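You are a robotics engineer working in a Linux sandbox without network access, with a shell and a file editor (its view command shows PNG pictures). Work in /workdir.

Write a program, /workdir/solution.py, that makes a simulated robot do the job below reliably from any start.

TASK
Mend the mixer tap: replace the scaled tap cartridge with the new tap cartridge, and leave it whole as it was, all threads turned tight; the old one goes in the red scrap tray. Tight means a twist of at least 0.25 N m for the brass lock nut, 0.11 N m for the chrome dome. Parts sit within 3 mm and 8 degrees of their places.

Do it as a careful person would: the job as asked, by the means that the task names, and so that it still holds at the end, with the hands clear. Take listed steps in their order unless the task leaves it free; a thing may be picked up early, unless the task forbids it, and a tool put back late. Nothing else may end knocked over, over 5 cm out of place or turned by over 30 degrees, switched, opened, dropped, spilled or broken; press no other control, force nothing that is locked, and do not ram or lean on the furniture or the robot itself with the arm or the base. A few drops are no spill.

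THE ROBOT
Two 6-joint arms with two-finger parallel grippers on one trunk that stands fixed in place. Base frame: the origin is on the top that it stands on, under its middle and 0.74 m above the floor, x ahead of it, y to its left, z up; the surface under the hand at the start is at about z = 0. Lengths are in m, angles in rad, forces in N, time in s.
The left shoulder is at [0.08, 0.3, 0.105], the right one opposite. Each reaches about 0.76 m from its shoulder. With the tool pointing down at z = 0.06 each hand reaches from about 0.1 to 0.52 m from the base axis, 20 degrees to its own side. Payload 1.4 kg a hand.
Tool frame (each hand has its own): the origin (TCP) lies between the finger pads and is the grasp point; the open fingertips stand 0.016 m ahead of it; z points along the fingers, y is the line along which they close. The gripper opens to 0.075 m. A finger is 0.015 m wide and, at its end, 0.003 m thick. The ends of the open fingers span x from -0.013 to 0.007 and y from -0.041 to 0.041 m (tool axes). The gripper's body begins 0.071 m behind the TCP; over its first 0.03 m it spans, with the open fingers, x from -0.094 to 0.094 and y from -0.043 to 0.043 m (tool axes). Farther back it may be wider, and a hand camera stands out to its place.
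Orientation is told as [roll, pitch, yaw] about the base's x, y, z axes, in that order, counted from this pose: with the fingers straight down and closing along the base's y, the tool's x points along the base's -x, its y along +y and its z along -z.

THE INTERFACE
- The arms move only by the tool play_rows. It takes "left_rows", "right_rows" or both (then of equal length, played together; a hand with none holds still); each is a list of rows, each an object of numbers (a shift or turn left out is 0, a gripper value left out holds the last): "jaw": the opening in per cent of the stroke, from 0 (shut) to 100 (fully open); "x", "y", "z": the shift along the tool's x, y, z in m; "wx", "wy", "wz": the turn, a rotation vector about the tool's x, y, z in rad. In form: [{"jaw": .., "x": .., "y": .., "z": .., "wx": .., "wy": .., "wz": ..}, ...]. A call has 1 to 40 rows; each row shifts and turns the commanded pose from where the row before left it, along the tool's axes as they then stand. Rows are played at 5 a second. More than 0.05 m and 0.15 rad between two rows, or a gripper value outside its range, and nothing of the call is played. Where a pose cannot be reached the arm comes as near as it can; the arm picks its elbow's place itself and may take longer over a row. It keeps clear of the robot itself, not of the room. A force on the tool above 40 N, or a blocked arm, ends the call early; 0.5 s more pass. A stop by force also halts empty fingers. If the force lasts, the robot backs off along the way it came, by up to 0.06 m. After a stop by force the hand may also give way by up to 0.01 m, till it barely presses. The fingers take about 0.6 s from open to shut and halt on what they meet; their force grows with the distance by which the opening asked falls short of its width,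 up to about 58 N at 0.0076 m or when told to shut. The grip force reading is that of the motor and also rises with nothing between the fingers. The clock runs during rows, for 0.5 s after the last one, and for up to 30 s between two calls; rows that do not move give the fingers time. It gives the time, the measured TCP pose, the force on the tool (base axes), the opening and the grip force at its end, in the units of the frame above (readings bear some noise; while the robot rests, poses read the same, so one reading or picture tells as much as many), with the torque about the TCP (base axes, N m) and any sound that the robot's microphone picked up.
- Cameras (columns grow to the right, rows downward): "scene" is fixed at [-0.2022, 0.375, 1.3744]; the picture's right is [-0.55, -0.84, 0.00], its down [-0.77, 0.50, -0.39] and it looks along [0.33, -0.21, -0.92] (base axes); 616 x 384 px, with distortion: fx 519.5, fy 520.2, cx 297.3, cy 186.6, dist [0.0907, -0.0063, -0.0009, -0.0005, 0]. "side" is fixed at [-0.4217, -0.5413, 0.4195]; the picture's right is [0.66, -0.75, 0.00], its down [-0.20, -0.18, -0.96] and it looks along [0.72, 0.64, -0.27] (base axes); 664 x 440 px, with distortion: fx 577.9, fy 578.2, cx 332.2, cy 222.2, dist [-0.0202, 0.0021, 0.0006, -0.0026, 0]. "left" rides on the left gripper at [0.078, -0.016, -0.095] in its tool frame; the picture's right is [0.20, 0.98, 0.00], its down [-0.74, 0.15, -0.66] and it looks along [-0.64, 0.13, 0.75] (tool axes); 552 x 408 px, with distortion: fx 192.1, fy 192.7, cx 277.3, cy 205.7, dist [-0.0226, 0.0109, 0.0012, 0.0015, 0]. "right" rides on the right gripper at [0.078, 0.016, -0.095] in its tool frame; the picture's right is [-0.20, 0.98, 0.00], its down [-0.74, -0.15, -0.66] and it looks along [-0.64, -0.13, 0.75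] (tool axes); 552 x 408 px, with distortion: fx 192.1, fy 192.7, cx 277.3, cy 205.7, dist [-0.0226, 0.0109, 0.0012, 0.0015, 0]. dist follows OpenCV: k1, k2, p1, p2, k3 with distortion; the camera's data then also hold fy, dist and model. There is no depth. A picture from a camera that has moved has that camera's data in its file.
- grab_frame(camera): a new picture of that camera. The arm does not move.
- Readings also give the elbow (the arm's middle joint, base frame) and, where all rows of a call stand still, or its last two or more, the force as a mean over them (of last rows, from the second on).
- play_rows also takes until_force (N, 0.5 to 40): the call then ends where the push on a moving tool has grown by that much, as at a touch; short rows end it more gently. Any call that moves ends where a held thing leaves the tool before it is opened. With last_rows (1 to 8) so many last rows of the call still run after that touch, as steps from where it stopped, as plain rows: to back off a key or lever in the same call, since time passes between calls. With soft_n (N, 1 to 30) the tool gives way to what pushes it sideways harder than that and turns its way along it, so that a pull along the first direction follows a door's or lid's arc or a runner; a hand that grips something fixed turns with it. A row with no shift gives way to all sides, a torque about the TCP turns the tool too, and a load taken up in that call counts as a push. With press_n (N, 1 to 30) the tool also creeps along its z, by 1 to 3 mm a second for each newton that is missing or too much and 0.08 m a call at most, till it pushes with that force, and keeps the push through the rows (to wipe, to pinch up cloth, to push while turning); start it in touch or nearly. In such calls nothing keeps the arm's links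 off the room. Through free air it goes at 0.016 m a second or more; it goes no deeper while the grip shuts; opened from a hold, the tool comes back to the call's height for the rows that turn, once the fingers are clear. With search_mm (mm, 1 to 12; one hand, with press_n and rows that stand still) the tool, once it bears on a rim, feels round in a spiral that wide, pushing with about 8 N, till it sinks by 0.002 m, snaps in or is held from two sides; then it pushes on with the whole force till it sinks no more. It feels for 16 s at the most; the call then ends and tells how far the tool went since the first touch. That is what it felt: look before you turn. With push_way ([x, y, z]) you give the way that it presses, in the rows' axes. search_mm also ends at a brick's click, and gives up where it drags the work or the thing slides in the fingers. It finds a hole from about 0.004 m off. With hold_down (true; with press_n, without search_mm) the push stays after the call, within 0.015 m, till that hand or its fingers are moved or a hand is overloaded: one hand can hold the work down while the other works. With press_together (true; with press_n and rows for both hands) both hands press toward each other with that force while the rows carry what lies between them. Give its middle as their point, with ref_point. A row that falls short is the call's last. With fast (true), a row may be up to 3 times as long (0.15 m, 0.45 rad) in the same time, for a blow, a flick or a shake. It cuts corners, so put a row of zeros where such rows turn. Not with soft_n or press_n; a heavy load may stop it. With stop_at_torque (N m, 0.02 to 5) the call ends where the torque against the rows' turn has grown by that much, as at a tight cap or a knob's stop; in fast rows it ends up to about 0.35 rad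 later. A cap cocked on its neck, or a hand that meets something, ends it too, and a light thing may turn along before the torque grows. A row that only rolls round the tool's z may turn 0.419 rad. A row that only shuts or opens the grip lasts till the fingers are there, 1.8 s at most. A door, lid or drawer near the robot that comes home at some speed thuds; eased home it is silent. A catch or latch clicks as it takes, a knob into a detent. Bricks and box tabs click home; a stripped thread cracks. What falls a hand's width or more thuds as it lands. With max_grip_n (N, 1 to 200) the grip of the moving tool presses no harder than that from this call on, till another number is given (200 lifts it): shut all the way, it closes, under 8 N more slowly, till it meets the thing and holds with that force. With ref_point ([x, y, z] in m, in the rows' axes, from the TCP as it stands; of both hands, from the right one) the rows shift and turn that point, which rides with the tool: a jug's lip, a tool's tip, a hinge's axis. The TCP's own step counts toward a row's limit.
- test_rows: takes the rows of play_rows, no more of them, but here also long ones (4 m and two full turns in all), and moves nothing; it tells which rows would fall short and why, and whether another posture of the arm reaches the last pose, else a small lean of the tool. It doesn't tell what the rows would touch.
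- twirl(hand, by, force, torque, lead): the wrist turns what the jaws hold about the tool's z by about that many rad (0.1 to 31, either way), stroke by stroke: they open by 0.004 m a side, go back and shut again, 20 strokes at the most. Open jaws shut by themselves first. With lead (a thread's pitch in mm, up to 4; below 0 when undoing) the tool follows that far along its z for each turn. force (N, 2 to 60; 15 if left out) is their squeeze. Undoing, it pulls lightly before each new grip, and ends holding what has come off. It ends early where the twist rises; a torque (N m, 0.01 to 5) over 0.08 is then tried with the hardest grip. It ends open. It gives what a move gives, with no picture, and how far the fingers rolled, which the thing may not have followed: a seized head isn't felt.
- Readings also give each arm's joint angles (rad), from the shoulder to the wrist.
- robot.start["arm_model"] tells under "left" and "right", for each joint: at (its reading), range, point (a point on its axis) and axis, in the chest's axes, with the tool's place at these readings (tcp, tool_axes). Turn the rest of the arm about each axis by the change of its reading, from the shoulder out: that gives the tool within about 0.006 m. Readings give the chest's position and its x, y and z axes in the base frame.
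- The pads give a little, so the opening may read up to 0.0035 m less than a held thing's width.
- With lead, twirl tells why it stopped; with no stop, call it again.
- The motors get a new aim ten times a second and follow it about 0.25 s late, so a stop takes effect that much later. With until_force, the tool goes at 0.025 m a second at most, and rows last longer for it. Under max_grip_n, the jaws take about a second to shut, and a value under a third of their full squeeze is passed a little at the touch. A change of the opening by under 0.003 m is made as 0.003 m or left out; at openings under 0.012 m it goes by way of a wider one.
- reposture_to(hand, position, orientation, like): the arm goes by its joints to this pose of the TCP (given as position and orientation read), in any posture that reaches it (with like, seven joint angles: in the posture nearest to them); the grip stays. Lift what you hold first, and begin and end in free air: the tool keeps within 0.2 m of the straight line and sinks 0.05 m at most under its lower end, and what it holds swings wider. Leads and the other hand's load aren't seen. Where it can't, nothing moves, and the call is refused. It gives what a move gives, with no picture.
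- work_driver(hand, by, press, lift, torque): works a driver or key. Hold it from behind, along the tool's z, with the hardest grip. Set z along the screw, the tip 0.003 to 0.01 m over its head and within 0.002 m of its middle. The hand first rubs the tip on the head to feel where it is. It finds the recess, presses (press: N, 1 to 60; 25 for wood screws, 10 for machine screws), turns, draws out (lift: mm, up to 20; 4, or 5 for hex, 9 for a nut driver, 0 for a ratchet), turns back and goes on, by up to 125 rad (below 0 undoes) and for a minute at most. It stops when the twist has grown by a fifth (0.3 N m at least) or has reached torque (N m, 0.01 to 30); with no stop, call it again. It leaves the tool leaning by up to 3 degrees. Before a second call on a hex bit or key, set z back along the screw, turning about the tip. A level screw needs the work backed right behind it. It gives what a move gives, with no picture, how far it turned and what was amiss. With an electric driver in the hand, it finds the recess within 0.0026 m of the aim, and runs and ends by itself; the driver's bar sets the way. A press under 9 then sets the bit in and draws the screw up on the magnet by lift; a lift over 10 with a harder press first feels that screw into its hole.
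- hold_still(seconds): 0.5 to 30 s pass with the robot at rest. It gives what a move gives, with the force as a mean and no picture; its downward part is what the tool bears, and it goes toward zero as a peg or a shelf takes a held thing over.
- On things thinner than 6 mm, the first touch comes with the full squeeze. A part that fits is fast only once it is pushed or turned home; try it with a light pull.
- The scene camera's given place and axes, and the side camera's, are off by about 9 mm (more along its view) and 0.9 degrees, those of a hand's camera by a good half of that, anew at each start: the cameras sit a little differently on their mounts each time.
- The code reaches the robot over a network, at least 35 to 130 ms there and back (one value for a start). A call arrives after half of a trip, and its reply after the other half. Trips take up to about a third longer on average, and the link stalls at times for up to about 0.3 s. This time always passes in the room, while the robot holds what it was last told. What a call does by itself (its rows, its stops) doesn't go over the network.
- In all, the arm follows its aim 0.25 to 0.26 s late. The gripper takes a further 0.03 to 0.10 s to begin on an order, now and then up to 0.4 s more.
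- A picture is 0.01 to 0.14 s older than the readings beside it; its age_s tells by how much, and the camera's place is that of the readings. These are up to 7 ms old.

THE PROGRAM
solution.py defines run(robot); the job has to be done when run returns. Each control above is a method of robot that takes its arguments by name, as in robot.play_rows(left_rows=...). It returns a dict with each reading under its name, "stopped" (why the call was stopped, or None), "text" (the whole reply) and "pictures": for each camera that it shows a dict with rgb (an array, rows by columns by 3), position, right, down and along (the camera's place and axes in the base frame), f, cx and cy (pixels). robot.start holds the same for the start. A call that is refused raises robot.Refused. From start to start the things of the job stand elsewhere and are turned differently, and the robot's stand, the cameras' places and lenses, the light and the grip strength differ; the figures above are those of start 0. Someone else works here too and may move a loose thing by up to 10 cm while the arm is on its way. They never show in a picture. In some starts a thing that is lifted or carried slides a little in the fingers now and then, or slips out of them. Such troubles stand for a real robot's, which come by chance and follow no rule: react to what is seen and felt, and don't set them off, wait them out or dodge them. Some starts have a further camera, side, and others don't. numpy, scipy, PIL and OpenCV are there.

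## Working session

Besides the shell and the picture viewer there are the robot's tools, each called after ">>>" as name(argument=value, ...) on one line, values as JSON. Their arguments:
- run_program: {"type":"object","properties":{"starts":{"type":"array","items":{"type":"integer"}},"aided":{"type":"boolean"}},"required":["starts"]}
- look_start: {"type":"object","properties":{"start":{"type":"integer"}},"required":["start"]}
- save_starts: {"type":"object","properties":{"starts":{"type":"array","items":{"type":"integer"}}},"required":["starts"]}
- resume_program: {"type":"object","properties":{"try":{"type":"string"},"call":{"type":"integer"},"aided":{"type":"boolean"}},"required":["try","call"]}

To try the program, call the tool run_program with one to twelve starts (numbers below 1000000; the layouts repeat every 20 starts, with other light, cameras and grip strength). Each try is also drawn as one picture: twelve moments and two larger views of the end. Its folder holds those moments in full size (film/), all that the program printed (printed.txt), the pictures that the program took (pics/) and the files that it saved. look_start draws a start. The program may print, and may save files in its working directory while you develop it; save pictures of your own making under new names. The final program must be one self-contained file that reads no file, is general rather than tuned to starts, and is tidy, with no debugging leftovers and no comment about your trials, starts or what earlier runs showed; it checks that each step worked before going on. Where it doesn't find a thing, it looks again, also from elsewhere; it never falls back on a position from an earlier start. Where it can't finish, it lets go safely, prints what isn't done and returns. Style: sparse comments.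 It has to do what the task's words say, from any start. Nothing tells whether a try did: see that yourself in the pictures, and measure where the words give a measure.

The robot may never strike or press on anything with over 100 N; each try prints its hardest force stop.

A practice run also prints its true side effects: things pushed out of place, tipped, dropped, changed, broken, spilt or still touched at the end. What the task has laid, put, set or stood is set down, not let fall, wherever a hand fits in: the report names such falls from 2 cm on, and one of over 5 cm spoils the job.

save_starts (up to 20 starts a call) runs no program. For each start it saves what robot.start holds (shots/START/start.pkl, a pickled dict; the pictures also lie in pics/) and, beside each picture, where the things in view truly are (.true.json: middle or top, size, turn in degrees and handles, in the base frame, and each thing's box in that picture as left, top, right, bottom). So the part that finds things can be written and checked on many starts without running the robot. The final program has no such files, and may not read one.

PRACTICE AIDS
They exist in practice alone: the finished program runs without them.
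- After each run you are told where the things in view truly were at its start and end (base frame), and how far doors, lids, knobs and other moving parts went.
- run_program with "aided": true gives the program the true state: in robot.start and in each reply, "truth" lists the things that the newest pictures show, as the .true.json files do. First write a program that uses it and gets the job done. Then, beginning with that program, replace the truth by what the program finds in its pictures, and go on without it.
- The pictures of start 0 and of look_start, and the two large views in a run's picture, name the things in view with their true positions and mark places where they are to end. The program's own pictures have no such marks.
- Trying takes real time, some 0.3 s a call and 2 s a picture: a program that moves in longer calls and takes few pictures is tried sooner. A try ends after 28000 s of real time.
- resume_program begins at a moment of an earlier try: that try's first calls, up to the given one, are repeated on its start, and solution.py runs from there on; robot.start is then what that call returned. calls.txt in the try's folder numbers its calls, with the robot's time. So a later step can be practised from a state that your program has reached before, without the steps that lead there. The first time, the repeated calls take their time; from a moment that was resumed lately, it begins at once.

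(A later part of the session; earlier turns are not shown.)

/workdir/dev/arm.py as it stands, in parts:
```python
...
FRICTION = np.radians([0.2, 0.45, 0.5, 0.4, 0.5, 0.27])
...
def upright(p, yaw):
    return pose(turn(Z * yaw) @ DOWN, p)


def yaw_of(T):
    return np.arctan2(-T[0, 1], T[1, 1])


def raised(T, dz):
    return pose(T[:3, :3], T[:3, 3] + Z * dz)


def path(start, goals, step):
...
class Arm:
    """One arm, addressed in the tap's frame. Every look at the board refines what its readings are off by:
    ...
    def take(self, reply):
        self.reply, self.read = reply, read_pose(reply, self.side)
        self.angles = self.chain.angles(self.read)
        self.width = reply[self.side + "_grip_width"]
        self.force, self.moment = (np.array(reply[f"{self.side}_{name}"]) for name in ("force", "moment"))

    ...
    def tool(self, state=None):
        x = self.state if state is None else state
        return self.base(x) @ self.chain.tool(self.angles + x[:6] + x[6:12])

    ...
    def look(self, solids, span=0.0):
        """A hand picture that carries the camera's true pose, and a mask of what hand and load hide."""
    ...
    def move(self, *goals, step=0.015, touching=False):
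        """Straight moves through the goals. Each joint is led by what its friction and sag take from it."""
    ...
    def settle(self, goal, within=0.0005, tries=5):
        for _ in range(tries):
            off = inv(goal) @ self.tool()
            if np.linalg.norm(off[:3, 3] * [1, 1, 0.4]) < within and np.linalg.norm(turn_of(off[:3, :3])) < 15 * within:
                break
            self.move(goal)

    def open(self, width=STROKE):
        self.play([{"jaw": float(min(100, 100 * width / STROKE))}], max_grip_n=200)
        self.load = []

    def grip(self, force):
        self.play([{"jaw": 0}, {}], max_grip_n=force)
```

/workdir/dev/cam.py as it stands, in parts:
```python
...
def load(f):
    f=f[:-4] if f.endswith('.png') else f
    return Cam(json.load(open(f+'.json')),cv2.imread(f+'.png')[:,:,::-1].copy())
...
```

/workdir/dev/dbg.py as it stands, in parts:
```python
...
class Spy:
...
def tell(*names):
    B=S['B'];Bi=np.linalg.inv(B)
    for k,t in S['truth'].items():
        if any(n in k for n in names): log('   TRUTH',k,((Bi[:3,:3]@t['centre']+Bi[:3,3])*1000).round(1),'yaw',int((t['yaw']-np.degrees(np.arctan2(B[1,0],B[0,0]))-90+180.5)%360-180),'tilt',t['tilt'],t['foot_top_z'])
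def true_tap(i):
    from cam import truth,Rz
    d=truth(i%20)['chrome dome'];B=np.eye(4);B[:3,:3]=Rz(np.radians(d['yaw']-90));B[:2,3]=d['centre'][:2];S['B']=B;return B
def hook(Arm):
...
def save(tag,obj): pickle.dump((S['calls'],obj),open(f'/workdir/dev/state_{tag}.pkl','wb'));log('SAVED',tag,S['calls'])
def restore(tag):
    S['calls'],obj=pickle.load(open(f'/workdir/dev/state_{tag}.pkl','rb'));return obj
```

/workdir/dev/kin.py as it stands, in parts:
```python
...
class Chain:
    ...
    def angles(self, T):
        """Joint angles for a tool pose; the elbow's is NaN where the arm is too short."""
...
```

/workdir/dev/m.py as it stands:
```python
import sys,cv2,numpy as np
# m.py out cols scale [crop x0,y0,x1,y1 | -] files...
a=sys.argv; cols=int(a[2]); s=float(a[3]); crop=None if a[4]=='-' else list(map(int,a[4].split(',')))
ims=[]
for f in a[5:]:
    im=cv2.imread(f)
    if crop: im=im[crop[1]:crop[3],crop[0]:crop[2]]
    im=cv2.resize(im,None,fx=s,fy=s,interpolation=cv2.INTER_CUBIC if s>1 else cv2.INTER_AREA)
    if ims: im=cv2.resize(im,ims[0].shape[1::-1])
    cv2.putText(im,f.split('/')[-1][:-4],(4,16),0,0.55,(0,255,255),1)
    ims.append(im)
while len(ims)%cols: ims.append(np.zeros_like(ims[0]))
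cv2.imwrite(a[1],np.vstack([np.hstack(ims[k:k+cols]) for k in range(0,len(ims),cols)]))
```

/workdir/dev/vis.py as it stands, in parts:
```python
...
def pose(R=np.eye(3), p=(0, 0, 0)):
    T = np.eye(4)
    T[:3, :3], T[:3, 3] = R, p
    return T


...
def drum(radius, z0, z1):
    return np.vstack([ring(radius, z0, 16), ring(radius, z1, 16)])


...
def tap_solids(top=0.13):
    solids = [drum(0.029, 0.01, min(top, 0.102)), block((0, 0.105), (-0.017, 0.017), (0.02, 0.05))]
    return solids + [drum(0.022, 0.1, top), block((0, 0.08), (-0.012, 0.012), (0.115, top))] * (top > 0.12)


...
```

```bash
cd /workdir; cat > dev/t.py <<'EOF'
import pickle,numpy as np,glob
np.set_printoptions(linewidth=150,precision=2,suppress=True)
for f in sorted(glob.glob('/workdir/runs/019_*/D.pkl')):
    D,lag=pickle.load(open(f,'rb'));D=np.array(D)*1000
    print(f,'xy rms',np.sqrt((D[...,:2]**2).sum(-1).mean(0)),'z',np.sqrt((D[...,2]**2).mean(0)));print(np.degrees(lag.T))
EOF
python3 dev/t.py; tail -qn1 runs/019_*/log.txt
```

```text
/workdir/runs/019_start24/D.pkl xy rms [1.55 1.1  0.96 0.99 0.95] z [0.89 0.65 0.97 0.86 0.75]
[[ 0.49 -0.5   0.23 -0.45 -0.43  0.41]
 [ 0.23  0.51  0.44  0.39  0.21  0.22]]
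/workdir/runs/019_start28/D.pkl xy rms [1.68 1.53 0.91 0.74 0.87] z [1.16 0.98 0.74 0.44 1.1 ]
[[ 0.02 -0.49  0.83 -1.36 -0.57  0.06]
 [ 0.21  0.51  0.47  0.27  0.19  0.31]]
/workdir/runs/019_start3/D.pkl xy rms [1.34 1.06 1.06 0.5  0.5 ] z [0.87 0.69 0.86 0.46 0.97]
[[ 0.58 -0.13  0.22 -0.3  -0.47  0.46]
 [ 0.2   0.64  0.59  0.36  0.2   0.35]]
/workdir/runs/019_start6/D.pkl xy rms [1.85 1.36 0.89 0.88 1.44] z [1.07 1.14 1.   1.06 1.06]
[[ 0.29  0.21 -0.02  0.03  0.55  0.41]
 [ 0.13  0.31  0.51  0.33  0.32  0.28]]
real 33.0167
real 31.5851
real 34.8426
real 34.1587
```

```bash
cd /workdir; cat > dev/xp.py <<'EOF'
from arm import *
import dbg,pickle
from dbg import log,tell,save,restore,S
dbg.hook(Arm)
def begin(robot,i,side=None):
    robot=dbg.Spy(robot);B=dbg.true_tap(i);st=pickle.load(open(f'/workdir/shots/{i}/start.pkl','rb'))
    a=Arm(robot,st,side or ('left' if B[1,3]>0 else 'right'),B);return robot,a
def again(robot,i,tag):
    robot=dbg.Spy(robot);dbg.true_tap(i);a=restore(tag);a.robot=robot
    if not hasattr(a,'lag'): a.aim,a.slack,a.lag,a.lag_cov=a.tool(),np.zeros(6),np.stack([np.zeros(6), FRICTION], 1),np.tile(np.diag([0.005, 0.002]) ** 2, (6, 1, 1))
    return robot,a
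def at(z,yaw=0,x=0,y=0): return upright([x,y,z],yaw)
def centre(a,G,top,n=2,tol=0.0006):
    for k in range(n):
        a.look(tap_solids(top))
        if np.linalg.norm((a.tool()-G)[:2,3])<tol: break
        a.settle(G)
EOF
cat > solution.py <<'EOF'
import sys; sys.path.insert(0,'/workdir/dev')
from xp import *
def run(robot):
    robot,a=again(robot,4,'h')
    L=lambda top=0.12:a.look(tap_solids(top))
    G=at(0.127,0,-0.0005,0);a.move(G);centre(a,G,0.08,2);L();tell('new')
    a.move(at(0.097),step=0.003,touching=True);L();tell('new')
    a.move(at(0.105),touching=True);a.open(0.045);a.move(at(0.118));a.settle(at(0.118));a.grip(30);L();tell('new')
    for z in (0.105,0.1,0.095,0.09,0.085,0.08,0.075):
        a.move(at(z),step=0.003,touching=True)
    L();tell('new')
    a.move(at(0.108),touching=True);a.move(at(0.113),touching=True);L();tell('new');a.move(at(0.108),touching=True)
    a.open(0.05);a.move(at(0.15,0));L();tell('new')
    a.open();G=at(0.017,np.radians(-13+15),0.1275,-0.088)
    a.move(at(0.15,0,0.1275,-0.088));L();a.move(raised(G,0.04));L();a.move(G);a.settle(G);a.grip(30);a.load=[drum(0.026,-0.008,0.017)];L();tell('nut')
    a.move(raised(G,0.03),at(0.06,0,0.03,-0.075),at(0.147,0,0.02,-0.06),at(0.147,0),step=0.01);L();tell('nut')
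    centre(a,at(0.145,0),0.12);a.move(at(0.125,0),step=0.005);centre(a,at(0.125,0),0.12);L();tell('nut')
    save('i',a)
    a.move(at(0.085),step=0.003,touching=True);L();tell('nut')
    for y in (1.0,2.0): a.move(at(0.085,y),touching=True);L();tell('nut')
    for y in (1.5,1.0,0.5,0,-0.5,-1.0): a.move(at(0.085,y),touching=True);L();tell('nut')
    a.move(at(0.11,-1),touching=True);L();tell('nut');a.move(at(0.092,-1),touching=True);L();tell('nut')
    save('j',a)
EOF
```

```text
(no output)
```

>>> resume_program(try="runs/016_start4", call=447, aided=true)

```text
start 4: the program ran to its end; ended at 614 s after 71 calls; force stops 0; side effects: ut tap nut is still touched; picture: runs/020_start4/film.png
truly, at the start (base frame, m): new tap cartridge middle [0.193, 0.011, 0.032], turned -155.0 degrees; chrome dome middle [0.228, -0.162, 0.085], turned 91.0 degrees; tap lever middle [0.256, -0.161, 0.117], turned 91.0 degrees; red scrap tray top [0.246, 0.133, 0.004], turned -109.0 degrees; red scrap tray middle [0.246, 0.133, 0.014], turned 71.0 degrees
truly, at the end (base frame, m): new tap cartridge middle [0.229, -0.162, 0.088], turned 91.0 degrees; brass lock nut middle [0.228, -0.162, 0.088], turned 179.0 degrees; chrome dome middle [0.286, -0.308, 0.017], turned -6.0 degrees; tap lever middle [0.178, -0.235, 0.02], turned -80.0 degrees; scaled tap cartridge middle [0.254, 0.135, 0.036], turned 92.0 degrees; red scrap tray top [0.246, 0.133, 0.004], turned -109.0 degrees; red scrap tray middle [0.246, 0.133, 0.014], turned 71.0 degrees; leaflet middle [-0.142, -0.379, 0.133], turned 90.0 degrees
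```

```bash
cd /workdir; dev/lg 020 | grep -v -E "settle|centre|LOOK" | sed 's/ M \[[^ ]* [^ ]* / Mz[/' | head -70
```

```text
448 r move t544.1 p[-1.6 -0.4 127.5] tilt[-0.4 -0.2] yaw-0.2 lag [0.2 0.5 -0.9] F [1.2 1.3 -0.1] Mz[0.0] w 0.0341 25.9
   TRUTH new [1.0 1.0 119.0] yaw 0 tilt 1 [0.087 0.151]
453 r move t548.4 p[-0.4 -0.0 104.5] tilt[0.2 0.3] yaw0.1 lag [0.4 0.5 -11.7] F [1.0 0.1 8.5] Mz[0.02] w 0.0341 26.1
   TRUTH new [1.0 1.0 97.0] yaw 0 tilt 1 [0.065 0.129]
455 r move t549.4 p[-0.8 -0.9 105.6] tilt[0.1 0.2] yaw0.1 lag [1.8 2.0 3.0] F [0.1 -0.2 -2.5] Mz[0.03] w 0.0341 26.4
456 r open t550.5 p[-0.6 -0.6 106.3] tilt[0.3 0.3] yaw0.0 lag [1.6 1.7 2.3] F [0.3 -0.1 0.0] Mz[0.02] w 0.045 0.0
457 r move t551.3 p[-0.3 -0.3 118.0] tilt[0.2 0.2] yaw0.1 lag [1.7 0.9 0.1] F [-1.3 0.1 -1.7] Mz[-0.02] w 0.045 0.1
458 r grip t553.4 p[-0.6 -0.1 118.4] tilt[-0.0 -0.1] yaw0.2 lag [2.0 0.7 -0.3] F [0.0 -0.3 0.8] Mz[0.01] w 0.0229 26.0
   TRUTH new [1.0 1.0 97.0] yaw 0 tilt 0 [0.065 0.129]
460 r move t555.2 p[-0.5 -0.1 113.0] tilt[-0.2 0.1] yaw-0.0 lag [1.1 0.3 -13.3] F [2.2 0.1 11.9] Mz[0.01] w 0.0229 26.3
461 r move t556.2 p[-0.6 0.3 110.3] tilt[0.0 0.1] yaw-0.0 lag [1.1 -0.2 -15.6] F [2.0 -0.6 11.1] Mz[-0.01] w 0.0229 26.0
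462 r move t557.3 p[-0.6 -0.5 108.9] tilt[0.5 0.4] yaw-0.0 lag [0.9 0.5 -19.2] F [2.1 -0.5 15.6] Mz[-0.03] w 0.0229 26.1
463 r move t558.3 p[-0.8 -0.5 108.5] tilt[1.0 0.7] yaw-0.1 lag [1.0 0.5 -23.9] F [2.5 -1.0 20.1] Mz[-0.02] w 0.0229 26.0
464 r move t559.3 p[-1.0 -0.4 108.6] tilt[1.3 0.9] yaw-0.1 lag [1.1 0.3 -29.0] F [1.6 -0.2 22.9] Mz[0.0] w 0.0232 26.1
465 r move t560.4 p[-2.1 -1.2 106.9] tilt[1.3 1.0] yaw-0.2 lag [2.1 1.0 -32.2] F [1.5 -1.2 25.7] Mz[-0.04] w 0.0232 26.9
466 r move t561.4 p[-2.4 -1.2 104.7] tilt[1.3 1.0] yaw-0.2 lag [2.3 0.9 -35.0] F [2.8 -2.2 28.4] Mz[-0.07] w 0.0232 26.5
   TRUTH new [1.0 -0.0 88.0] yaw 0 tilt 1 [0.056 0.121]
468 r move t562.9 p[0.2 0.1 114.1] tilt[1.5 1.1] yaw-0.2 lag [1.3 0.6 -2.1] F [-1.5 -1.8 0.6] Mz[0.03] w 0.0232 27.0
469 r move t563.7 p[0.1 -0.4 114.6] tilt[1.2 1.0] yaw-0.3 lag [1.4 1.1 2.4] F [-1.9 -1.9 -0.5] Mz[0.07] w 0.0232 26.5
   TRUTH new [1.0 1.0 88.0] yaw 0 tilt 1 [0.056 0.12]
471 r move t564.8 p[0.7 0.8 109.0] tilt[0.8 0.7] yaw-0.1 lag [0.0 -0.6 -4.1] F [0.3 -1.3 1.2] Mz[0.0] w 0.0232 27.0
472 r open t565.8 p[0.7 0.7 108.8] tilt[0.8 0.7] yaw-0.2 lag [0.0 -0.5 -3.9] F [-0.2 -0.8 0.3] Mz[0.02] w 0.0502 0.0
473 r move t567.2 p[-0.6 -1.4 150.2] tilt[0.1 -0.3] yaw0.1 lag [2.5 1.7 -0.3] F [-1.1 -0.7 -1.2] Mz[-0.03] w 0.0502 0.1
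   TRUTH new [1.0 1.0 88.0] yaw 0 tilt 1 [0.056 0.12]
475 r open t568.5 p[-1.7 -2.3 150.5] tilt[-0.2 -0.6] yaw0.2 lag [2.5 1.9 -0.2] F [-0.8 0.3 -1.0] Mz[0.02] w 0.075 0.0
476 r move t571.4 p[127.2 -87.4 150.1] tilt[0.2 0.0] yaw0.2 lag [2.8 0.0 -1.3] F [-1.2 0.0 -1.4] Mz[-0.03] w 0.075 0.1
478 r move t573.6 p[126.5 -89.6 57.5] tilt[-0.1 0.0] yaw2.1 lag [1.3 0.6 -7.2] F [-1.4 0.5 -0.4] Mz[-0.04] w 0.075 0.0
480 r move t575.0 p[127.6 -88.6 17.3] tilt[0.2 0.1] yaw1.9 lag [-0.1 1.8 -7.3] F [1.5 0.3 3.8] Mz[-0.08] w 0.075 0.0
482 r grip t578.6 p[127.6 -87.5 17.8] tilt[-0.2 -0.2] yaw2.0 lag [2.6 1.5 -3.2] F [-1.8 0.5 0.5] Mz[0.0] w 0.0471 30.9
   TRUTH nut [127.5 -88.2 12.0] yaw -102 tilt 0 [0.0 0.024]
484 r move t585.4 p[0.9 1.7 146.1] tilt[-0.3 0.1] yaw0.0 lag [3.9 5.7 0.1] F [-0.6 0.0 -1.1] Mz[0.03] w 0.0471 30.9
   TRUTH nut [1.0 1.0 140.0] yaw -104 tilt 0 [0.128 0.152]
494 r move t592.5 p[0.2 0.3 125.1] tilt[-0.1 -0.1] yaw-0.1 lag [0.6 1.1 -0.5] F [1.4 0.5 0.4] Mz[0.05] w 0.0471 31.1
   TRUTH nut [0.0 1.0 120.0] yaw -104 tilt 0 [0.108 0.132]
SAVED i 496
497 r move t596.4 p[-0.2 -0.4 93.1] tilt[0.3 -0.1] yaw-0.2 lag [0.5 1.4 -12.6] F [1.1 0.7 10.4] Mz[0.0] w 0.0471 30.5
   TRUTH nut [-0.0 0.0 88.0] yaw -104 tilt 0 [0.076 0.1]
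499 r move t598.8 p[-1.3 -1.2 90.4] tilt[0.5 0.1] yaw53.6 lag [0.8 2.6 -6.0] F [1.2 0.8 2.3] Mz[-0.54] w 0.0477 29.7
   TRUTH nut [-0.0 0.0 89.0] yaw -101 tilt 0 [0.077 0.101]
501 r move t601.4 p[-0.9 0.9 88.4] tilt[0.3 0.9] yaw112.0 lag [-1.4 -1.7 -3.8] F [1.9 3.7 3.1] Mz[-0.47] w 0.0468 25.3
   TRUTH nut [-0.0 0.0 89.0] yaw -101 tilt 0 [0.076 0.101]
503 r move t603.0 p[0.9 1.6 87.7] tilt[0.6 0.7] yaw86.4 lag [3.6 3.4 -2.6] F [-1.1 -1.0 1.1] Mz[0.05] w 0.0468 30.3
   TRUTH nut [-0.0 0.0 88.0] yaw -126 tilt 0 [0.076 0.1]
505 r move t604.6 p[1.3 1.5 87.6] tilt[0.8 0.4] yaw57.9 lag [3.7 3.2 -2.7] F [-0.5 -1.0 1.0] Mz[0.08] w 0.0468 30.9
   TRUTH nut [-0.0 0.0 88.0] yaw -155 tilt 0 [0.076 0.1]
507 r move t606.3 p[1.3 0.7 87.9] tilt[0.8 0.2] yaw29.2 lag [1.4 1.5 -3.1] F [-0.1 0.5 -1.0] Mz[0.07] w 0.0468 30.4
   TRUTH nut [-0.0 0.0 88.0] yaw 175 tilt 0 [0.076 0.1]
509 r move t608.1 p[1.8 -0.8 87.7] tilt[1.1 0.2] yaw0.3 lag [-2.6 0.4 -3.0] F [3.8 3.1 2.6] Mz[0.05] w 0.0468 30.1
   TRUTH nut [-0.0 0.0 88.0] yaw 146 tilt 0 [0.076 0.1]
511 r move t609.8 p[1.8 -1.8 87.4] tilt[0.8 -0.4] yaw-28.3 lag [-3.6 0.7 -2.5] F [1.1 1.2 1.0] Mz[0.07] w 0.0468 30.9
   TRUTH nut [-0.0 0.0 88.0] yaw 118 tilt 0 [0.076 0.1]
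513 r move t611.5 p[1.3 -2.4 87.0] tilt[0.8 -0.3] yaw-57.1 lag [-3.0 1.3 -2.3] F [1.3 1.2 1.2] Mz[0.02] w 0.0468 30.6
   TRUTH nut [-0.0 0.0 88.0] yaw 89 tilt 0 [0.076 0.1]
515 r move t612.7 p[0.3 -2.8 88.9] tilt[-0.5 -1.1] yaw-57.6 lag [2.8 4.3 26.4] F [-1.4 2.3 -23.3] Mz[0.03] w 0.0468 30.5
   TRUTH nut [-0.0 0.0 88.0] yaw 88 tilt 0 [0.076 0.1]
517 r move t614.0 p[2.1 -2.4 86.5] tilt[-0.2 -1.0] yaw-57.6 lag [-1.0 2.8 1.3] F [0.2 1.0 -1.3] Mz[-0.03] w 0.0468 30.2
   TRUTH nut [-0.0 0.0 88.0] yaw 88 tilt 0 [0.076 0.1]
SAVED j 518
```

```bash
cd /workdir
cat > solution.py <<'EOF'
import sys; sys.path.insert(0,'/workdir/dev')
from xp import *
def run(robot):
    robot,a=again(robot,4,'j')
    L=lambda top=0.12:a.look(tap_solids(top))
    z=0.092;y0,y1=np.radians(88+15),np.radians(88+15-150)
    def regrip(f=30):
        a.open(0.064);a.move(at(z,y0));a.settle(at(z,y0),0.001,3);a.grip(f)
    for k in range(5):
        regrip();z-=0.0006;a.move(at(z,y1),touching=True);L();tell('nut')
    save('k',a)
    regrip()
    for y in np.arange(y0,y1,-0.13):
        a.move(at(z,y),touching=True);log('roll lag',np.degrees(a.chain.angles(a.command)-a.angles)[5])
    L();tell('nut','new')
    regrip()
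    for y in np.arange(y0,y0-1,-0.065):
        a.move(at(z,y),touching=True);log('roll lag',np.degrees(a.chain.angles(a.command)-a.angles)[5])
    L();tell('nut','new')
    save('l',a)
    regrip(200)
    for y in np.arange(y0,y0-1,-0.065):
        a.move(at(z,y),touching=True);log('roll lag',np.degrees(a.chain.angles(a.command)-a.angles)[5])
    L();tell('nut','new')
EOF
```

```text
(no output)
```

>>> resume_program(try="runs/020_start4", call=518, aided=true)

```text
start 4: the program ran to its end; ended at 749 s after 96 calls; force stops 0; side effects: none; picture: runs/021_start4/film.png
truly, at the start (base frame, m): new tap cartridge middle [0.193, 0.011, 0.032], turned -155.0 degrees; chrome dome middle [0.228, -0.162, 0.085], turned 91.0 degrees; tap lever middle [0.256, -0.161, 0.117], turned 91.0 degrees; red scrap tray top [0.246, 0.133, 0.004], turned -109.0 degrees; red scrap tray middle [0.246, 0.133, 0.014], turned 71.0 degrees
truly, at the end (base frame, m): new tap cartridge middle [0.229, -0.162, 0.088], turned 90.0 degrees; brass lock nut middle [0.228, -0.162, 0.084], turned -22.0 degrees; chrome dome middle [0.286, -0.308, 0.017], turned -6.0 degrees; tap lever middle [0.178, -0.235, 0.02], turned -80.0 degrees; scaled tap cartridge middle [0.254, 0.135, 0.036], turned 92.0 degrees; red scrap tray top [0.246, 0.133, 0.004], turned -109.0 degrees; red scrap tray middle [0.246, 0.133, 0.014], turned 71.0 degrees
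```

```bash
cd /workdir; dev/lg 021 | grep -v -E "settle|centre|LOOK|regrip" | sed 's/ M \[[^ ]* [^ ]* / Mz[/; s/ r move t[0-9.]*//; s/ lag \[[^]]*\]//; s/ tilt\[[^]]*\]//; s/p\[[^]]*\]//' | awk '/^roll/{printf " %s\n",$3;next}{printf "%s%s",$0,(/TRUTH|SAVED/?"\n":"")}' | cut -c1-160
```

```text
523  yaw-46.7 F [1.3 0.3 0.5] Mz[0.08] w 0.0468 30.1   TRUTH nut [-0.0 0.0 87.0] yaw -58 tilt 0 [0.075 0.099]
529  yaw-46.2 F [0.0 -0.2 0.1] Mz[0.07] w 0.0471 30.6   TRUTH nut [-0.0 0.0 87.0] yaw 151 tilt 0 [0.075 0.099]
535  yaw-46.3 F [1.5 -0.2 0.3] Mz[0.07] w 0.0474 30.3   TRUTH nut [-0.0 0.0 86.0] yaw 2 tilt 0 [0.074 0.098]
540  yaw-46.5 F [1.6 0.1 0.2] Mz[0.04] w 0.0468 26.2   TRUTH nut [-0.0 0.0 85.0] yaw -147 tilt 0 [0.073 0.097]
546  yaw-46.2 F [0.7 -0.4 -0.2] Mz[0.08] w 0.0474 30.5   TRUTH nut [-0.0 0.0 85.0] yaw 63 tilt 0 [0.073 0.097]
SAVED k 547
551  yaw103.4 F [0.2 -0.1 0.3] Mz[-0.03] w 0.0471 31.3 -0.2012
552  yaw96.1 F [-0.3 -1.7 -1.1] Mz[0.06] w 0.0471 30.8 0.5825
553  yaw88.7 F [0.2 -0.7 -0.5] Mz[0.05] w 0.0471 30.0 0.5591
554  yaw81.7 F [-0.2 -1.4 0.4] Mz[0.05] w 0.0471 30.7 1.0154
555  yaw74.4 F [-0.8 -1.3 -0.1] Mz[0.0] w 0.0471 30.2 1.0585
556  yaw66.8 F [-0.5 -1.0 0.8] Mz[0.04] w 0.0471 30.4 1.0673
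557  yaw59.2 F [-0.3 -1.6 0.8] Mz[0.0] w 0.0471 30.1 0.9384
558  yaw51.5 F [-0.5 -0.1 -0.5] Mz[0.03] w 0.0471 30.9 0.7713
559  yaw44.3 F [0.0 -0.8 -0.3] Mz[0.06] w 0.0471 30.7 0.9224
560  yaw36.7 F [-1.0 -2.4 -0.9] Mz[0.06] w 0.0471 30.0 0.8079
561  yaw29.6 F [1.1 -1.6 -3.4] Mz[0.06] w 0.0471 30.5 1.086
562  yaw22.2 F [2.5 0.0 -0.4] Mz[0.07] w 0.0471 30.3 1.1337
563  yaw14.5 F [2.4 0.8 -0.7] Mz[0.09] w 0.0471 30.4 0.9564
564  yaw7.3 F [1.6 -0.6 -1.9] Mz[0.06] w 0.0471 30.6 1.2105
565  yaw-0.2 F [1.0 -1.9 -0.5] Mz[0.09] w 0.0471 31.2 1.0964
566  yaw-7.7 F [1.8 0.3 -0.6] Mz[0.07] w 0.0471 30.6 1.0935
567  yaw-15.4 F [2.6 -0.5 -2.2] Mz[0.1] w 0.0471 30.3 0.9573
568  yaw-22.6 F [2.4 0.0 -1.3] Mz[0.03] w 0.0471 31.1 1.1474
569  yaw-30.4 F [1.6 0.6 0.3] Mz[0.03] w 0.0471 30.8 0.7427
570  yaw-37.4 F [1.1 -1.5 0.1] Mz[0.08] w 0.0471 30.0 1.157
571  yaw-45.0 F [0.3 -1.0 -1.7] Mz[0.06] w 0.0471 30.1 1.0118
   TRUTH new [1.0 -0.0 88.0] yaw 0 tilt 0 [0.056 0.12]
   TRUTH nut [-0.0 0.0 84.0] yaw -82 tilt 0 [0.072 0.096]
577  yaw103.5 F [1.7 2.1 0.9] Mz[0.04] w 0.0471 31.0 0.2571
578  yaw99.7 F [-0.8 1.1 0.3] Mz[0.05] w 0.0471 30.9 0.7043
579  yaw96.3 F [-0.5 0.1 1.0] Mz[0.02] w 0.0471 30.4 1.1225
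580  yaw92.9 F [-0.4 0.1 0.3] Mz[0.11] w 0.0471 30.1 1.4386
581  yaw89.7 F [-3.2 -2.7 0.0] Mz[0.26] w 0.0471 30.3 1.846
582  yaw87.5 F [-1.8 -0.2 -0.1] Mz[0.35] w 0.0471 30.4 3.1077
583  yaw84.8 F [-1.8 -1.5 0.5] Mz[0.53] w 0.0471 30.9 3.9619
584  yaw81.0 F [-1.7 -0.5 -0.8] Mz[0.55] w 0.0474 31.9 4.0148
585  yaw76.5 F [-1.5 0.3 1.4] Mz[0.52] w 0.0474 32.2 3.3799
586  yaw71.7 F [-3.4 -2.0 -0.1] Mz[0.36] w 0.0474 31.8 2.3101
587  yaw67.2 F [-2.9 -1.0 0.2] Mz[0.18] w 0.0468 28.7 1.6565
588  yaw66.0 F [-0.3 -1.4 -0.1] Mz[0.5] w 0.0468 27.9 3.654
589  yaw62.9 F [-0.6 0.5 0.4] Mz[0.67] w 0.0468 28.3 4.1313
590  yaw59.4 F [-2.3 -2.0 0.4] Mz[0.7] w 0.0471 29.4 4.4674
591  yaw55.6 F [-0.1 0.0 1.4] Mz[0.62] w 0.0471 31.0 4.2968
592  yaw49.5 F [0.8 1.6 -0.4] Mz[0.33] w 0.0468 29.3 2.2939
   TRUTH new [1.0 -0.0 88.0] yaw 0 tilt 0 [0.056 0.12]
   TRUTH nut [-0.0 0.0 84.0] yaw -105 tilt 0 [0.072 0.096]
SAVED l 593
598  yaw102.9 F [0.4 0.2 -0.3] Mz[0.04] w 0.0471 52.5 0.1099
599  yaw102.3 F [-4.5 -2.6 -1.0] Mz[0.58] w 0.0471 52.2 3.0874
600  yaw100.8 F [-2.2 -1.9 -0.1] Mz[0.77] w 0.0471 51.7 4.948
601  yaw97.8 F [-1.3 -0.8 -0.1] Mz[0.82] w 0.0471 51.5 5.3054
602  yaw93.1 F [-2.2 -0.2 -0.3] Mz[0.75] w 0.0474 51.9 4.4759
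603  yaw88.0 F [-1.9 -0.3 0.3] Mz[0.39] w 0.0471 51.9 3.1529
604  yaw84.6 F [-2.0 0.0 0.5] Mz[0.49] w 0.0465 49.7 3.3517
605  yaw82.9 F [-4.7 -2.3 -0.4] Mz[0.89] w 0.0465 50.1 5.1054
606  yaw80.8 F [-1.6 0.1 0.1] Mz[1.05] w 0.0465 49.1 6.4665
607  yaw78.0 F [-1.1 -0.3 -0.4] Mz[1.25] w 0.0465 49.6 7.3794
608  yaw74.1 F [-3.1 0.7 0.5] Mz[1.15] w 0.0468 51.4 7.1007
609  yaw68.9 F [-1.5 1.1 0.9] Mz[0.93] w 0.0471 51.8 5.8026
610  yaw62.1 F [-1.2 1.6 0.6] Mz[0.46] w 0.0465 48.7 3.3205
611  yaw59.3 F [-1.4 -0.3 0.5] Mz[0.63] w 0.0462 48.7 4.0346
612  yaw56.3 F [0.4 2.6 0.4] Mz[0.69] w 0.0462 47.6 4.7176
613  yaw47.5 F [-0.1 -0.4 0.2] Mz[0.03] w 0.0 35.3 stopped in row 1: the held thing left the tool 0.0
   TRUTH new [1.0 -0.0 88.0] yaw 0 tilt 0 [0.056 0.12]
   TRUTH nut [-0.0 0.0 84.0] yaw -112 tilt 0 [0.072 0.096]
```

```bash
cd /workdir; dev/lg 021 "^(60[6-9]|61)"; python3 dev/m.py v/a.png 2 1.2 - runs/021_start4/my_593.png runs/021_start4/my_614.png
```

```text
606 r move t742.4 p[1.6 2.0 88.1] tilt[-0.0 -0.4] yaw80.8 lag [4.0 1.7 1.3] F [-1.6 0.1 0.1] M [0.05 0.08 1.05] w 0.0465 49.1
607 r move t743.2 p[1.6 1.9 88.0] tilt[-0.1 -0.2] yaw78.0 lag [4.0 1.9 1.3] F [-1.1 -0.3 -0.4] M [0.04 0.0 1.25] w 0.0465 49.6
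608 r move t744.0 p[2.0 3.0 88.0] tilt[-0.2 -0.2] yaw74.1 lag [3.8 0.7 1.3] F [-3.1 0.7 0.5] M [-0.1 -0.14 1.15] w 0.0468 51.4
609 r move t744.9 p[3.1 4.7 87.9] tilt[0.2 0.3] yaw68.9 lag [2.7 -1.1 1.3] F [-1.5 1.1 0.9] M [-0.19 -0.05 0.93] w 0.0471 51.8
610 r move t745.7 p[4.7 6.4 88.0] tilt[0.5 1.0] yaw62.1 lag [1.1 -3.1 1.1] F [-1.2 1.6 0.6] M [-0.14 0.03 0.46] w 0.0465 48.7
611 r move t746.5 p[5.6 7.0 88.3] tilt[0.8 1.1] yaw59.3 lag [0.3 -3.8 0.8] F [-1.4 -0.3 0.5] M [-0.05 0.02 0.63] w 0.0462 48.7
612 r move t747.4 p[6.6 7.7 88.4] tilt[0.9 1.3] yaw56.3 lag [-0.6 -4.5 0.7] F [0.4 2.6 0.4] M [-0.12 0.2 0.69] w 0.0462 47.6
613 r move t749.1 p[25.0 23.7 88.7] tilt[5.4 4.9] yaw47.5 lag [0.0 0.0 0.0] F [-0.1 -0.4 0.2] M [0.05 0.0 0.03] w 0.0 35.3 stopped in row 1: the held thing left the tool
614 r <lambda> LOOK 111 p[23.8 22.4 88.7] tilt[5.2 4.7] yaw47.3 shift [-1.2 -1.3 0.0]
```

View /workdir/v/a.png

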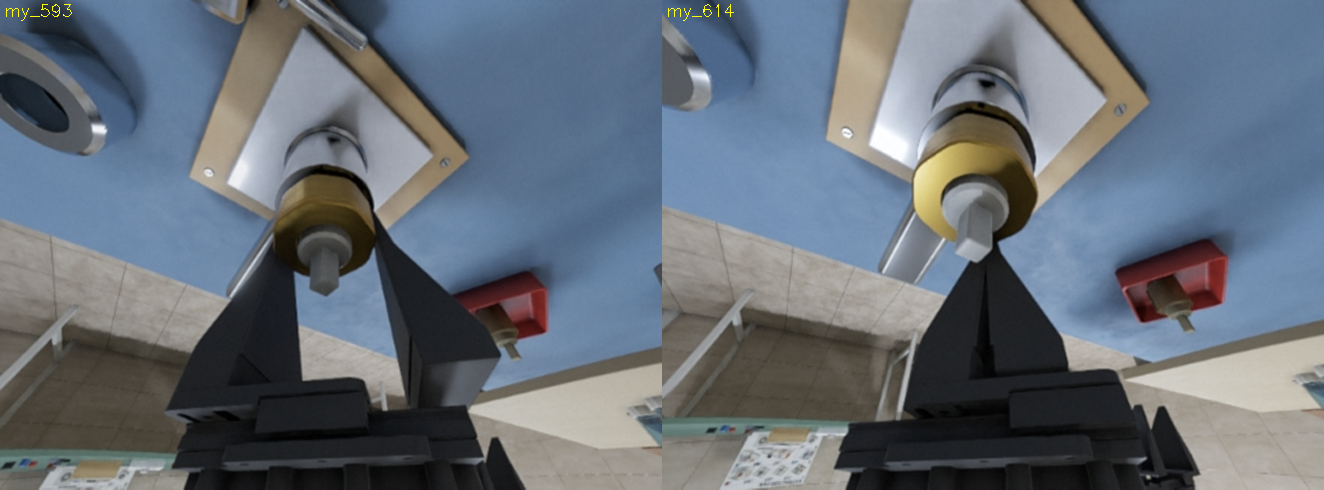

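```bash
cd /workdir
cat >> dev/xp.py <<'EOF'
def hold(z,yaw=0,x=0,y=0,deep=0.003): return upright([x,y,z],yaw)@pose(p=X*deep)
EOF
cat > solution.py <<'EOF'
import sys; sys.path.insert(0,'/workdir/dev')
from xp import *
def run(robot):
    robot,a=again(robot,4,'l')
    L=lambda top=0.12:a.look(tap_solids(top))
    a.open();a.move(at(0.15,0.5));L();G=hold(0.024,0,0.0574,-0.147)
    a.move(raised(G,0.126));L();a.move(raised(G,0.04));L();a.move(G);a.settle(G);a.grip(30);a.load=[drum(0.03,-0.011,0.025)];L();tell('dome')
    a.move(raised(G,0.03),hold(0.06,0,0.03,-0.085),hold(0.15,0,0.02,-0.07),hold(0.15,0),step=0.01);L();tell('dome')
    centre(a,hold(0.149,0),0.12);a.move(hold(0.13,0),step=0.005);centre(a,hold(0.13,0),0.12);L();tell('dome')
    save('m',a)
    for dx,dy in ((0.004,0),(0,-0.003),(-0.002,0),(0,0.0012),(0,0)):
        log('TRY',dx,dy);a.move(hold(0.128,0,dx,dy),step=0.005);a.settle(hold(0.128,0,dx,dy));L();tell('dome')
        for z in (0.113,0.1,0.088):
            a.move(hold(z,0,dx,dy),step=0.003,touching=True)
            if a.tool()[2,3]>z+0.004: break
        L();tell('dome')
        if a.tool()[2,3]<0.1: break
        a.move(hold(0.13,0,dx,dy),step=0.005,touching=True)
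    save('n',a)
    z=0.092;y0,y1=np.radians(103),np.radians(-47)
    a.move(hold(0.088,y1),touching=True);L();tell('dome');a.move(hold(0.11,y1),touching=True);L();tell('dome');a.move(hold(0.094,y1),touching=True)
    def regrip(f=30):
        a.open(0.068);a.move(*[hold(z,y) for y in np.linspace(yaw_of(a.tool()),y0,8)[1:]]);a.settle(hold(z,y0),0.001,3);a.grip(f)
    for k in range(4):
        regrip();z-=0.0006;a.move(*[hold(z,y) for y in np.linspace(y0,y1,21)[1:]],touching=True);L();tell('dome','nut')
    save('o',a)
    regrip()
    for y in np.arange(y0,y1,-0.1):
        a.move(hold(z,y),touching=True);log('roll lag',np.degrees(a.chain.angles(a.command)-a.angles)[5])
    L();tell('nut','dome')
EOF
```

```text
(no output)
```

>>> resume_program(try="runs/021_start4", call=593, aided=true)

```text
start 4: the program ran to its end; ended at 882 s after 126 calls; force stops 0; side effects: ut tap dome is still touched; picture: runs/022_start4/film.png
truly, at the start (base frame, m): new tap cartridge middle [0.193, 0.011, 0.032], turned -155.0 degrees; chrome dome middle [0.228, -0.162, 0.085], turned 91.0 degrees; tap lever middle [0.256, -0.161, 0.117], turned 91.0 degrees; red scrap tray top [0.246, 0.133, 0.004], turned -109.0 degrees; red scrap tray middle [0.246, 0.133, 0.014], turned 71.0 degrees
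truly, at the end (base frame, m): new tap cartridge middle [0.229, -0.162, 0.088], turned 91.0 degrees; brass lock nut middle [0.228, -0.162, 0.084], turned -15.0 degrees; chrome dome middle [0.228, -0.162, 0.085], turned -41.0 degrees; tap lever middle [0.178, -0.235, 0.02], turned -80.0 degrees; scaled tap cartridge middle [0.254, 0.135, 0.036], turned 92.0 degrees; red scrap tray top [0.246, 0.133, 0.004], turned -109.0 degrees; red scrap tray middle [0.246, 0.133, 0.014], turned 71.0 degrees; leaflet middle [-0.142, -0.379, 0.133], turned 90.0 degrees
```

```bash
cd /workdir; dev/lg 022 | grep -v -E "settle|centre|LOOK|regrip" | sed 's/ M \[[^ ]* [^ ]* / Mz[/; s/ r move t[0-9.]*//; s/ lag \[[^]]*\]//; s/ tilt\[[^]]*\]//; s/chrome //' | awk '/^roll/{printf " %s\n",$3;next}{printf "%s%s",$0,(/TRUTH|SAVED/?"\n":" | ")}' | cut -c1-260
```

```text
594 r open t730.0 p[4.2 3.5 89.2] yaw46.9 F [0.3 -0.7 -0.6] Mz[0.04] w 0.0747 0.1 | 595 p[0.9 -0.9 149.5] yaw28.9 F [-1.4 -0.8 -1.2] Mz[0.0] w 0.0747 0.1 | 597 p[55.7 -148.7 150.7] yaw0.2 F [-1.4 0.7 -1.6] Mz[-0.01] w 0.0747 0.1 | 599 p[52.8 -147.8 64.9] yaw-0
609 p[-3.9 -0.4 149.1] yaw0.2 F [-1.2 -2.1 -1.4] Mz[0.04] w 0.0527 30.7 |    TRUTH dome [-2.0 1.0 142.0] yaw -96 tilt 0 [0.124 0.159]
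619 p[-3.9 -0.4 130.5] yaw-0.0 F [0.7 0.8 0.4] Mz[0.02] w 0.0527 30.6 |    TRUTH dome [-2.0 1.0 123.0] yaw -96 tilt 0 [0.106 0.141]
SAVED m 623
TRY 0.004 0 | 624 p[0.8 0.2 127.5] yaw0.0 F [-1.1 1.2 -0.8] Mz[-0.03] w 0.0527 31.1 |    TRUTH dome [2.0 1.0 122.0] yaw -97 tilt 1 [0.104 0.139]
626 p[1.0 -0.1 118.1] yaw0.1 F [2.2 0.6 5.9] Mz[0.01] w 0.0527 30.9 |    TRUTH dome [3.0 -0.1 112.0] yaw -97 tilt 2 [0.094 0.13]
628 p[2.1 0.3 130.7] yaw0.1 F [-0.4 -0.4 -1.5] Mz[-0.02] w 0.0527 30.0 | TRY 0 -0.003 | 629 p[-1.8 -2.7 128.3] yaw-0.0 F [1.6 1.0 1.2] Mz[0.0] w 0.0527 30.1 |    TRUTH dome [-2.0 -2.0 122.0] yaw -97 tilt 2 [0.104 0.14]
633 p[-2.8 -3.2 118.4] yaw-0.1 F [-0.2 -0.4 5.6] Mz[-0.01] w 0.0527 29.9 |    TRUTH dome [-2.0 -2.0 113.0] yaw -97 tilt 1 [0.096 0.131]
635 p[-1.8 -2.3 131.8] yaw-0.2 F [-0.8 -0.8 -0.7] Mz[0.02] w 0.0527 30.2 | TRY -0.002 0 | 636 p[-4.4 -0.2 127.4] yaw-0.1 F [-0.4 -0.5 0.1] Mz[0.02] w 0.0527 30.5 |    TRUTH dome [-4.0 1.1 122.0] yaw -97 tilt 1 [0.104 0.139]
641 p[-5.7 -0.2 118.2] yaw-0.2 F [-1.0 -1.4 5.2] Mz[0.0] w 0.0527 30.2 |    TRUTH dome [-5.0 0.1 113.0] yaw -97 tilt 0 [0.096 0.13]
643 p[-4.1 0.5 130.8] yaw-0.1 F [-0.9 -0.4 -1.9] Mz[0.01] w 0.0527 29.9 | TRY 0 0.0012 | 644 p[-1.8 1.9 128.3] yaw-0.1 F [-0.9 -0.5 -0.3] Mz[0.03] w 0.0527 30.3 |    TRUTH dome [-2.0 2.0 122.0] yaw -97 tilt 0 [0.105 0.139]
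651 p[-4.8 0.9 117.6] yaw0.1 F [1.5 0.0 6.5] Mz[0.0] w 0.0527 29.9 |    TRUTH dome [-4.0 1.1 112.0] yaw -98 tilt 2 [0.094 0.13]
653 p[-2.8 1.9 130.9] yaw0.1 F [-0.2 -0.5 -1.2] Mz[0.04] w 0.0527 30.0 | TRY 0 0 | 654 p[-3.2 0.1 127.9] yaw-0.1 F [-0.2 -0.3 0.7] Mz[-0.01] w 0.0527 30.2 |    TRUTH dome [-3.0 2.1 122.0] yaw -97 tilt 2 [0.104 0.14]
656 p[-2.8 -0.5 112.3] yaw0.3 F [0.7 -0.4 0.9] Mz[-0.01] w 0.0527 29.8 | 657 p[-2.3 -0.8 99.9] yaw0.2 F [-0.6 -0.5 0.1] Mz[-0.02] w 0.0527 30.4 | 658 p[-2.1 -0.4 94.3] yaw0.3 F [2.6 0.4 8.9] Mz[-0.02] w 0.0527 29.6 |    TRUTH dome [-1.0 0.0 89.0] yaw -97 tilt 
SAVED n 659
660 p[-0.6 0.5 94.0] yaw-46.4 F [1.8 0.1 4.8] Mz[0.06] w 0.0527 29.2 |    TRUTH dome [-0.0 0.0 88.0] yaw -144 tilt 0 [0.071 0.105]
662 p[-2.3 -0.4 94.8] yaw-46.9 F [-3.6 1.2 -17.3] Mz[0.08] w 0.0527 29.6 |    TRUTH dome [-0.0 0.0 88.0] yaw -145 tilt 0 [0.071 0.105]
664 p[0.2 0.6 93.3] yaw-46.9 F [-0.9 0.0 -0.9] Mz[0.01] w 0.0527 29.3 | 669 p[-0.8 1.1 92.0] yaw-46.1 F [1.5 0.9 -0.4] Mz[0.05] w 0.053 30.6 |    TRUTH nut [-0.0 0.0 84.0] yaw -105 tilt 0 [0.072 0.096]
   TRUTH dome [-0.0 0.0 87.0] yaw 65 tilt 0 [0.07 0.104]
674 p[-2.2 1.7 90.7] yaw-46.4 F [0.7 -0.2 0.9] Mz[0.05] w 0.0527 30.3 |    TRUTH nut [-0.0 0.0 84.0] yaw -105 tilt 0 [0.072 0.096]
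   TRUTH dome [-0.0 0.0 87.0] yaw -83 tilt 0 [0.07 0.104]
681 p[-1.0 0.6 89.8] yaw-46.4 F [-0.7 -2.5 -0.2] Mz[0.03] w 0.053 30.1 |    TRUTH nut [-0.0 0.0 84.0] yaw -105 tilt 0 [0.072 0.096]
   TRUTH dome [-0.0 0.0 86.0] yaw 127 tilt 0 [0.069 0.103]
686 p[-1.5 0.7 89.3] yaw-45.7 F [1.1 -1.6 0.4] Mz[0.03] w 0.053 30.2 |    TRUTH nut [-0.0 0.0 84.0] yaw -105 tilt 0 [0.072 0.096]
   TRUTH dome [-0.0 0.0 86.0] yaw -21 tilt 0 [0.069 0.103]
SAVED o 687
692 p[0.8 -3.7 89.5] yaw103.6 F [0.0 1.8 0.7] Mz[0.02] w 0.0524 30.3 |  0.164
693 p[0.8 -3.2 89.2] yaw98.2 F [-1.6 -3.9 0.4] Mz[0.05] w 0.0524 30.2 |  0.8369
694 p[0.7 -3.7 89.2] yaw92.6 F [-1.4 1.2 0.5] Mz[0.02] w 0.0524 30.3 |  1.0121
695 p[0.4 -3.6 89.1] yaw86.7 F [-0.7 0.3 0.5] Mz[0.02] w 0.0524 30.1 |  0.8184
696 p[0.1 -3.9 89.1] yaw81.4 F [0.7 0.9 0.2] Mz[0.01] w 0.0524 30.0 |  1.2813
697 p[-0.1 -3.6 89.3] yaw75.5 F [1.3 -1.0 0.3] Mz[0.03] w 0.0524 30.8 |  1.0562
698 p[-0.4 -3.8 89.2] yaw69.4 F [-1.3 -0.9 0.1] Mz[0.07] w 0.0524 29.8 |  0.9079
699 p[-0.7 -3.4 89.2] yaw64.2 F [2.2 -0.2 0.0] Mz[0.01] w 0.0524 30.6 |  1.1581
700 p[-1.1 -3.3 89.2] yaw58.3 F [0.7 -0.9 1.0] Mz[0.05] w 0.0524 30.9 |  1.04
701 p[-1.3 -2.9 89.0] yaw52.7 F [-0.1 -0.8 -0.4] Mz[0.02] w 0.0524 30.6 |  1.2201
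702 p[-1.5 -2.9 89.0] yaw46.7 F [-1.2 -2.2 0.5] Mz[0.06] w 0.0524 31.0 |  1.0776
703 p[-1.8 -2.9 89.1] yaw40.9 F [0.3 -0.4 -0.7] Mz[0.0] w 0.0524 30.3 |  1.0321
704 p[-2.0 -2.6 89.0] yaw35.2 F [-1.0 -2.6 -1.1] Mz[0.05] w 0.0524 30.3 |  1.0258
705 p[-2.2 -2.3 88.9] yaw29.6 F [0.4 -1.3 -0.5] Mz[0.05] w 0.0524 30.6 |  1.1121
706 p[-2.4 -2.1 88.9] yaw23.6 F [2.2 2.0 1.5] Mz[0.02] w 0.0524 29.9 |  0.9536
707 p[-2.7 -2.1 89.0] yaw18.3 F [0.1 -0.5 0.1] Mz[0.08] w 0.0524 30.7 |  1.2551
708 p[-2.7 -1.8 89.0] yaw12.9 F [-1.6 -2.6 -0.4] Mz[0.12] w 0.0524 30.8 |  1.6385
709 p[-3.1 -1.7 89.0] yaw7.6 F [0.9 -1.1 -0.8] Mz[0.11] w 0.0524 30.7 |  1.9835
710 p[-3.0 -1.5 89.1] yaw1.8 F [2.7 0.5 -0.5] Mz[0.19] w 0.0524 29.8 |  1.9453
711 p[-3.1 -1.1 88.8] yaw-3.5 F [3.3 1.0 -1.1] Mz[0.22] w 0.0524 30.1 |  2.3154
712 p[-3.2 -1.3 88.9] yaw-7.5 F [2.8 1.9 0.4] Mz[0.72] w 0.0524 30.5 |  3.8564
713 p[-4.3 -0.9 88.8] yaw-10.4 F [1.2 1.3 0.1] Mz[1.09] w 0.0524 31.0 |  6.0897
714 p[-6.4 0.2 89.0] yaw-17.1 F [-0.5 1.4 0.3] Mz[0.81] w 0.053 30.6 |  5.0947
715 p[-8.9 2.5 88.9] yaw-24.7 F [-1.3 3.1 0.7] Mz[0.5] w 0.053 29.8 |  3.2699
716 p[-9.7 4.2 88.9] yaw-29.1 F [1.1 3.0 1.2] Mz[0.84] w 0.0524 26.3 |  4.2955
717 p[-11.0 5.7 89.2] yaw-33.6 F [-1.8 4.4 0.0] Mz[0.87] w 0.0524 26.9 |  5.421
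718 p[-10.1 6.5 89.3] yaw-40.1 F [0.4 4.9 0.0] Mz[0.82] w 0.053 29.8 |  4.9615
   TRUTH nut [-0.0 0.0 84.0] yaw -105 tilt 0 [0.072 0.096]
   TRUTH dome [-0.0 0.0 85.0] yaw -131 tilt 0 [0.068 0.102]
```

```bash
cd /workdir
cat > solution.py <<'EOF'
import sys; sys.path.insert(0,'/workdir/dev')
from xp import *
def run(robot):
    robot,a=begin(robot,4);a.take(robot.start);a.command=pickle.load(open('/workdir/dev/state_b.pkl','rb'))[0];S['calls']=120
    L=lambda top=0.12:a.look(tap_solids(top))
    a.look(tap_solids(0.12),0.03);a.move(at(0.15,1.5));L();a.move(at(0.15,0));L();a.move(at(0.11,0.26));L()
    y0=np.radians(15);G=hold(0.089,y0);a.move(G);centre(a,G,0.12);a.grip(30);L();tell('nut')
    def sweep(ys):
        for y in ys:
            a.move(hold(0.089,y0+np.radians(y)),touching=True);log('roll lag',np.degrees(a.chain.angles(a.command)-a.angles)[5])
        L();tell('nut')
    sweep(np.arange(1.5,10,1.5));sweep(np.arange(12,50,6));sweep(np.arange(42,-20,-3));sweep(np.arange(-15,20,3))
EOF
```

```text
(no output)
```

>>> resume_program(try="runs/010_start4", call=120, aided=true)

```text
start 4: the program ran to its end; ended at 186 s after 64 calls; force stops 0; side effects: ut tap nut is still touched; picture: runs/023_start4/film.png
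truly, at the start (base frame, m): new tap cartridge middle [0.193, 0.011, 0.032], turned -155.0 degrees; chrome dome middle [0.228, -0.162, 0.085], turned 91.0 degrees; tap lever middle [0.256, -0.161, 0.117], turned 91.0 degrees; red scrap tray top [0.246, 0.133, 0.004], turned -109.0 degrees; red scrap tray middle [0.246, 0.133, 0.014], turned 71.0 degrees
truly, at the end (base frame, m): new tap cartridge middle [0.193, 0.011, 0.032], turned -155.0 degrees; brass lock nut middle [0.228, -0.162, 0.084], turned 111.0 degrees; chrome dome middle [0.286, -0.308, 0.017], turned -6.0 degrees; tap lever middle [0.178, -0.235, 0.02], turned -80.0 degrees; scaled tap cartridge middle [0.229, -0.162, 0.088], turned 91.0 degrees; red scrap tray top [0.246, 0.133, 0.004], turned -109.0 degrees; red scrap tray middle [0.246, 0.133, 0.014], turned 71.0 degrees; leaflet middle [-0.142, -0.379, 0.133], turned 90.0 degrees
```

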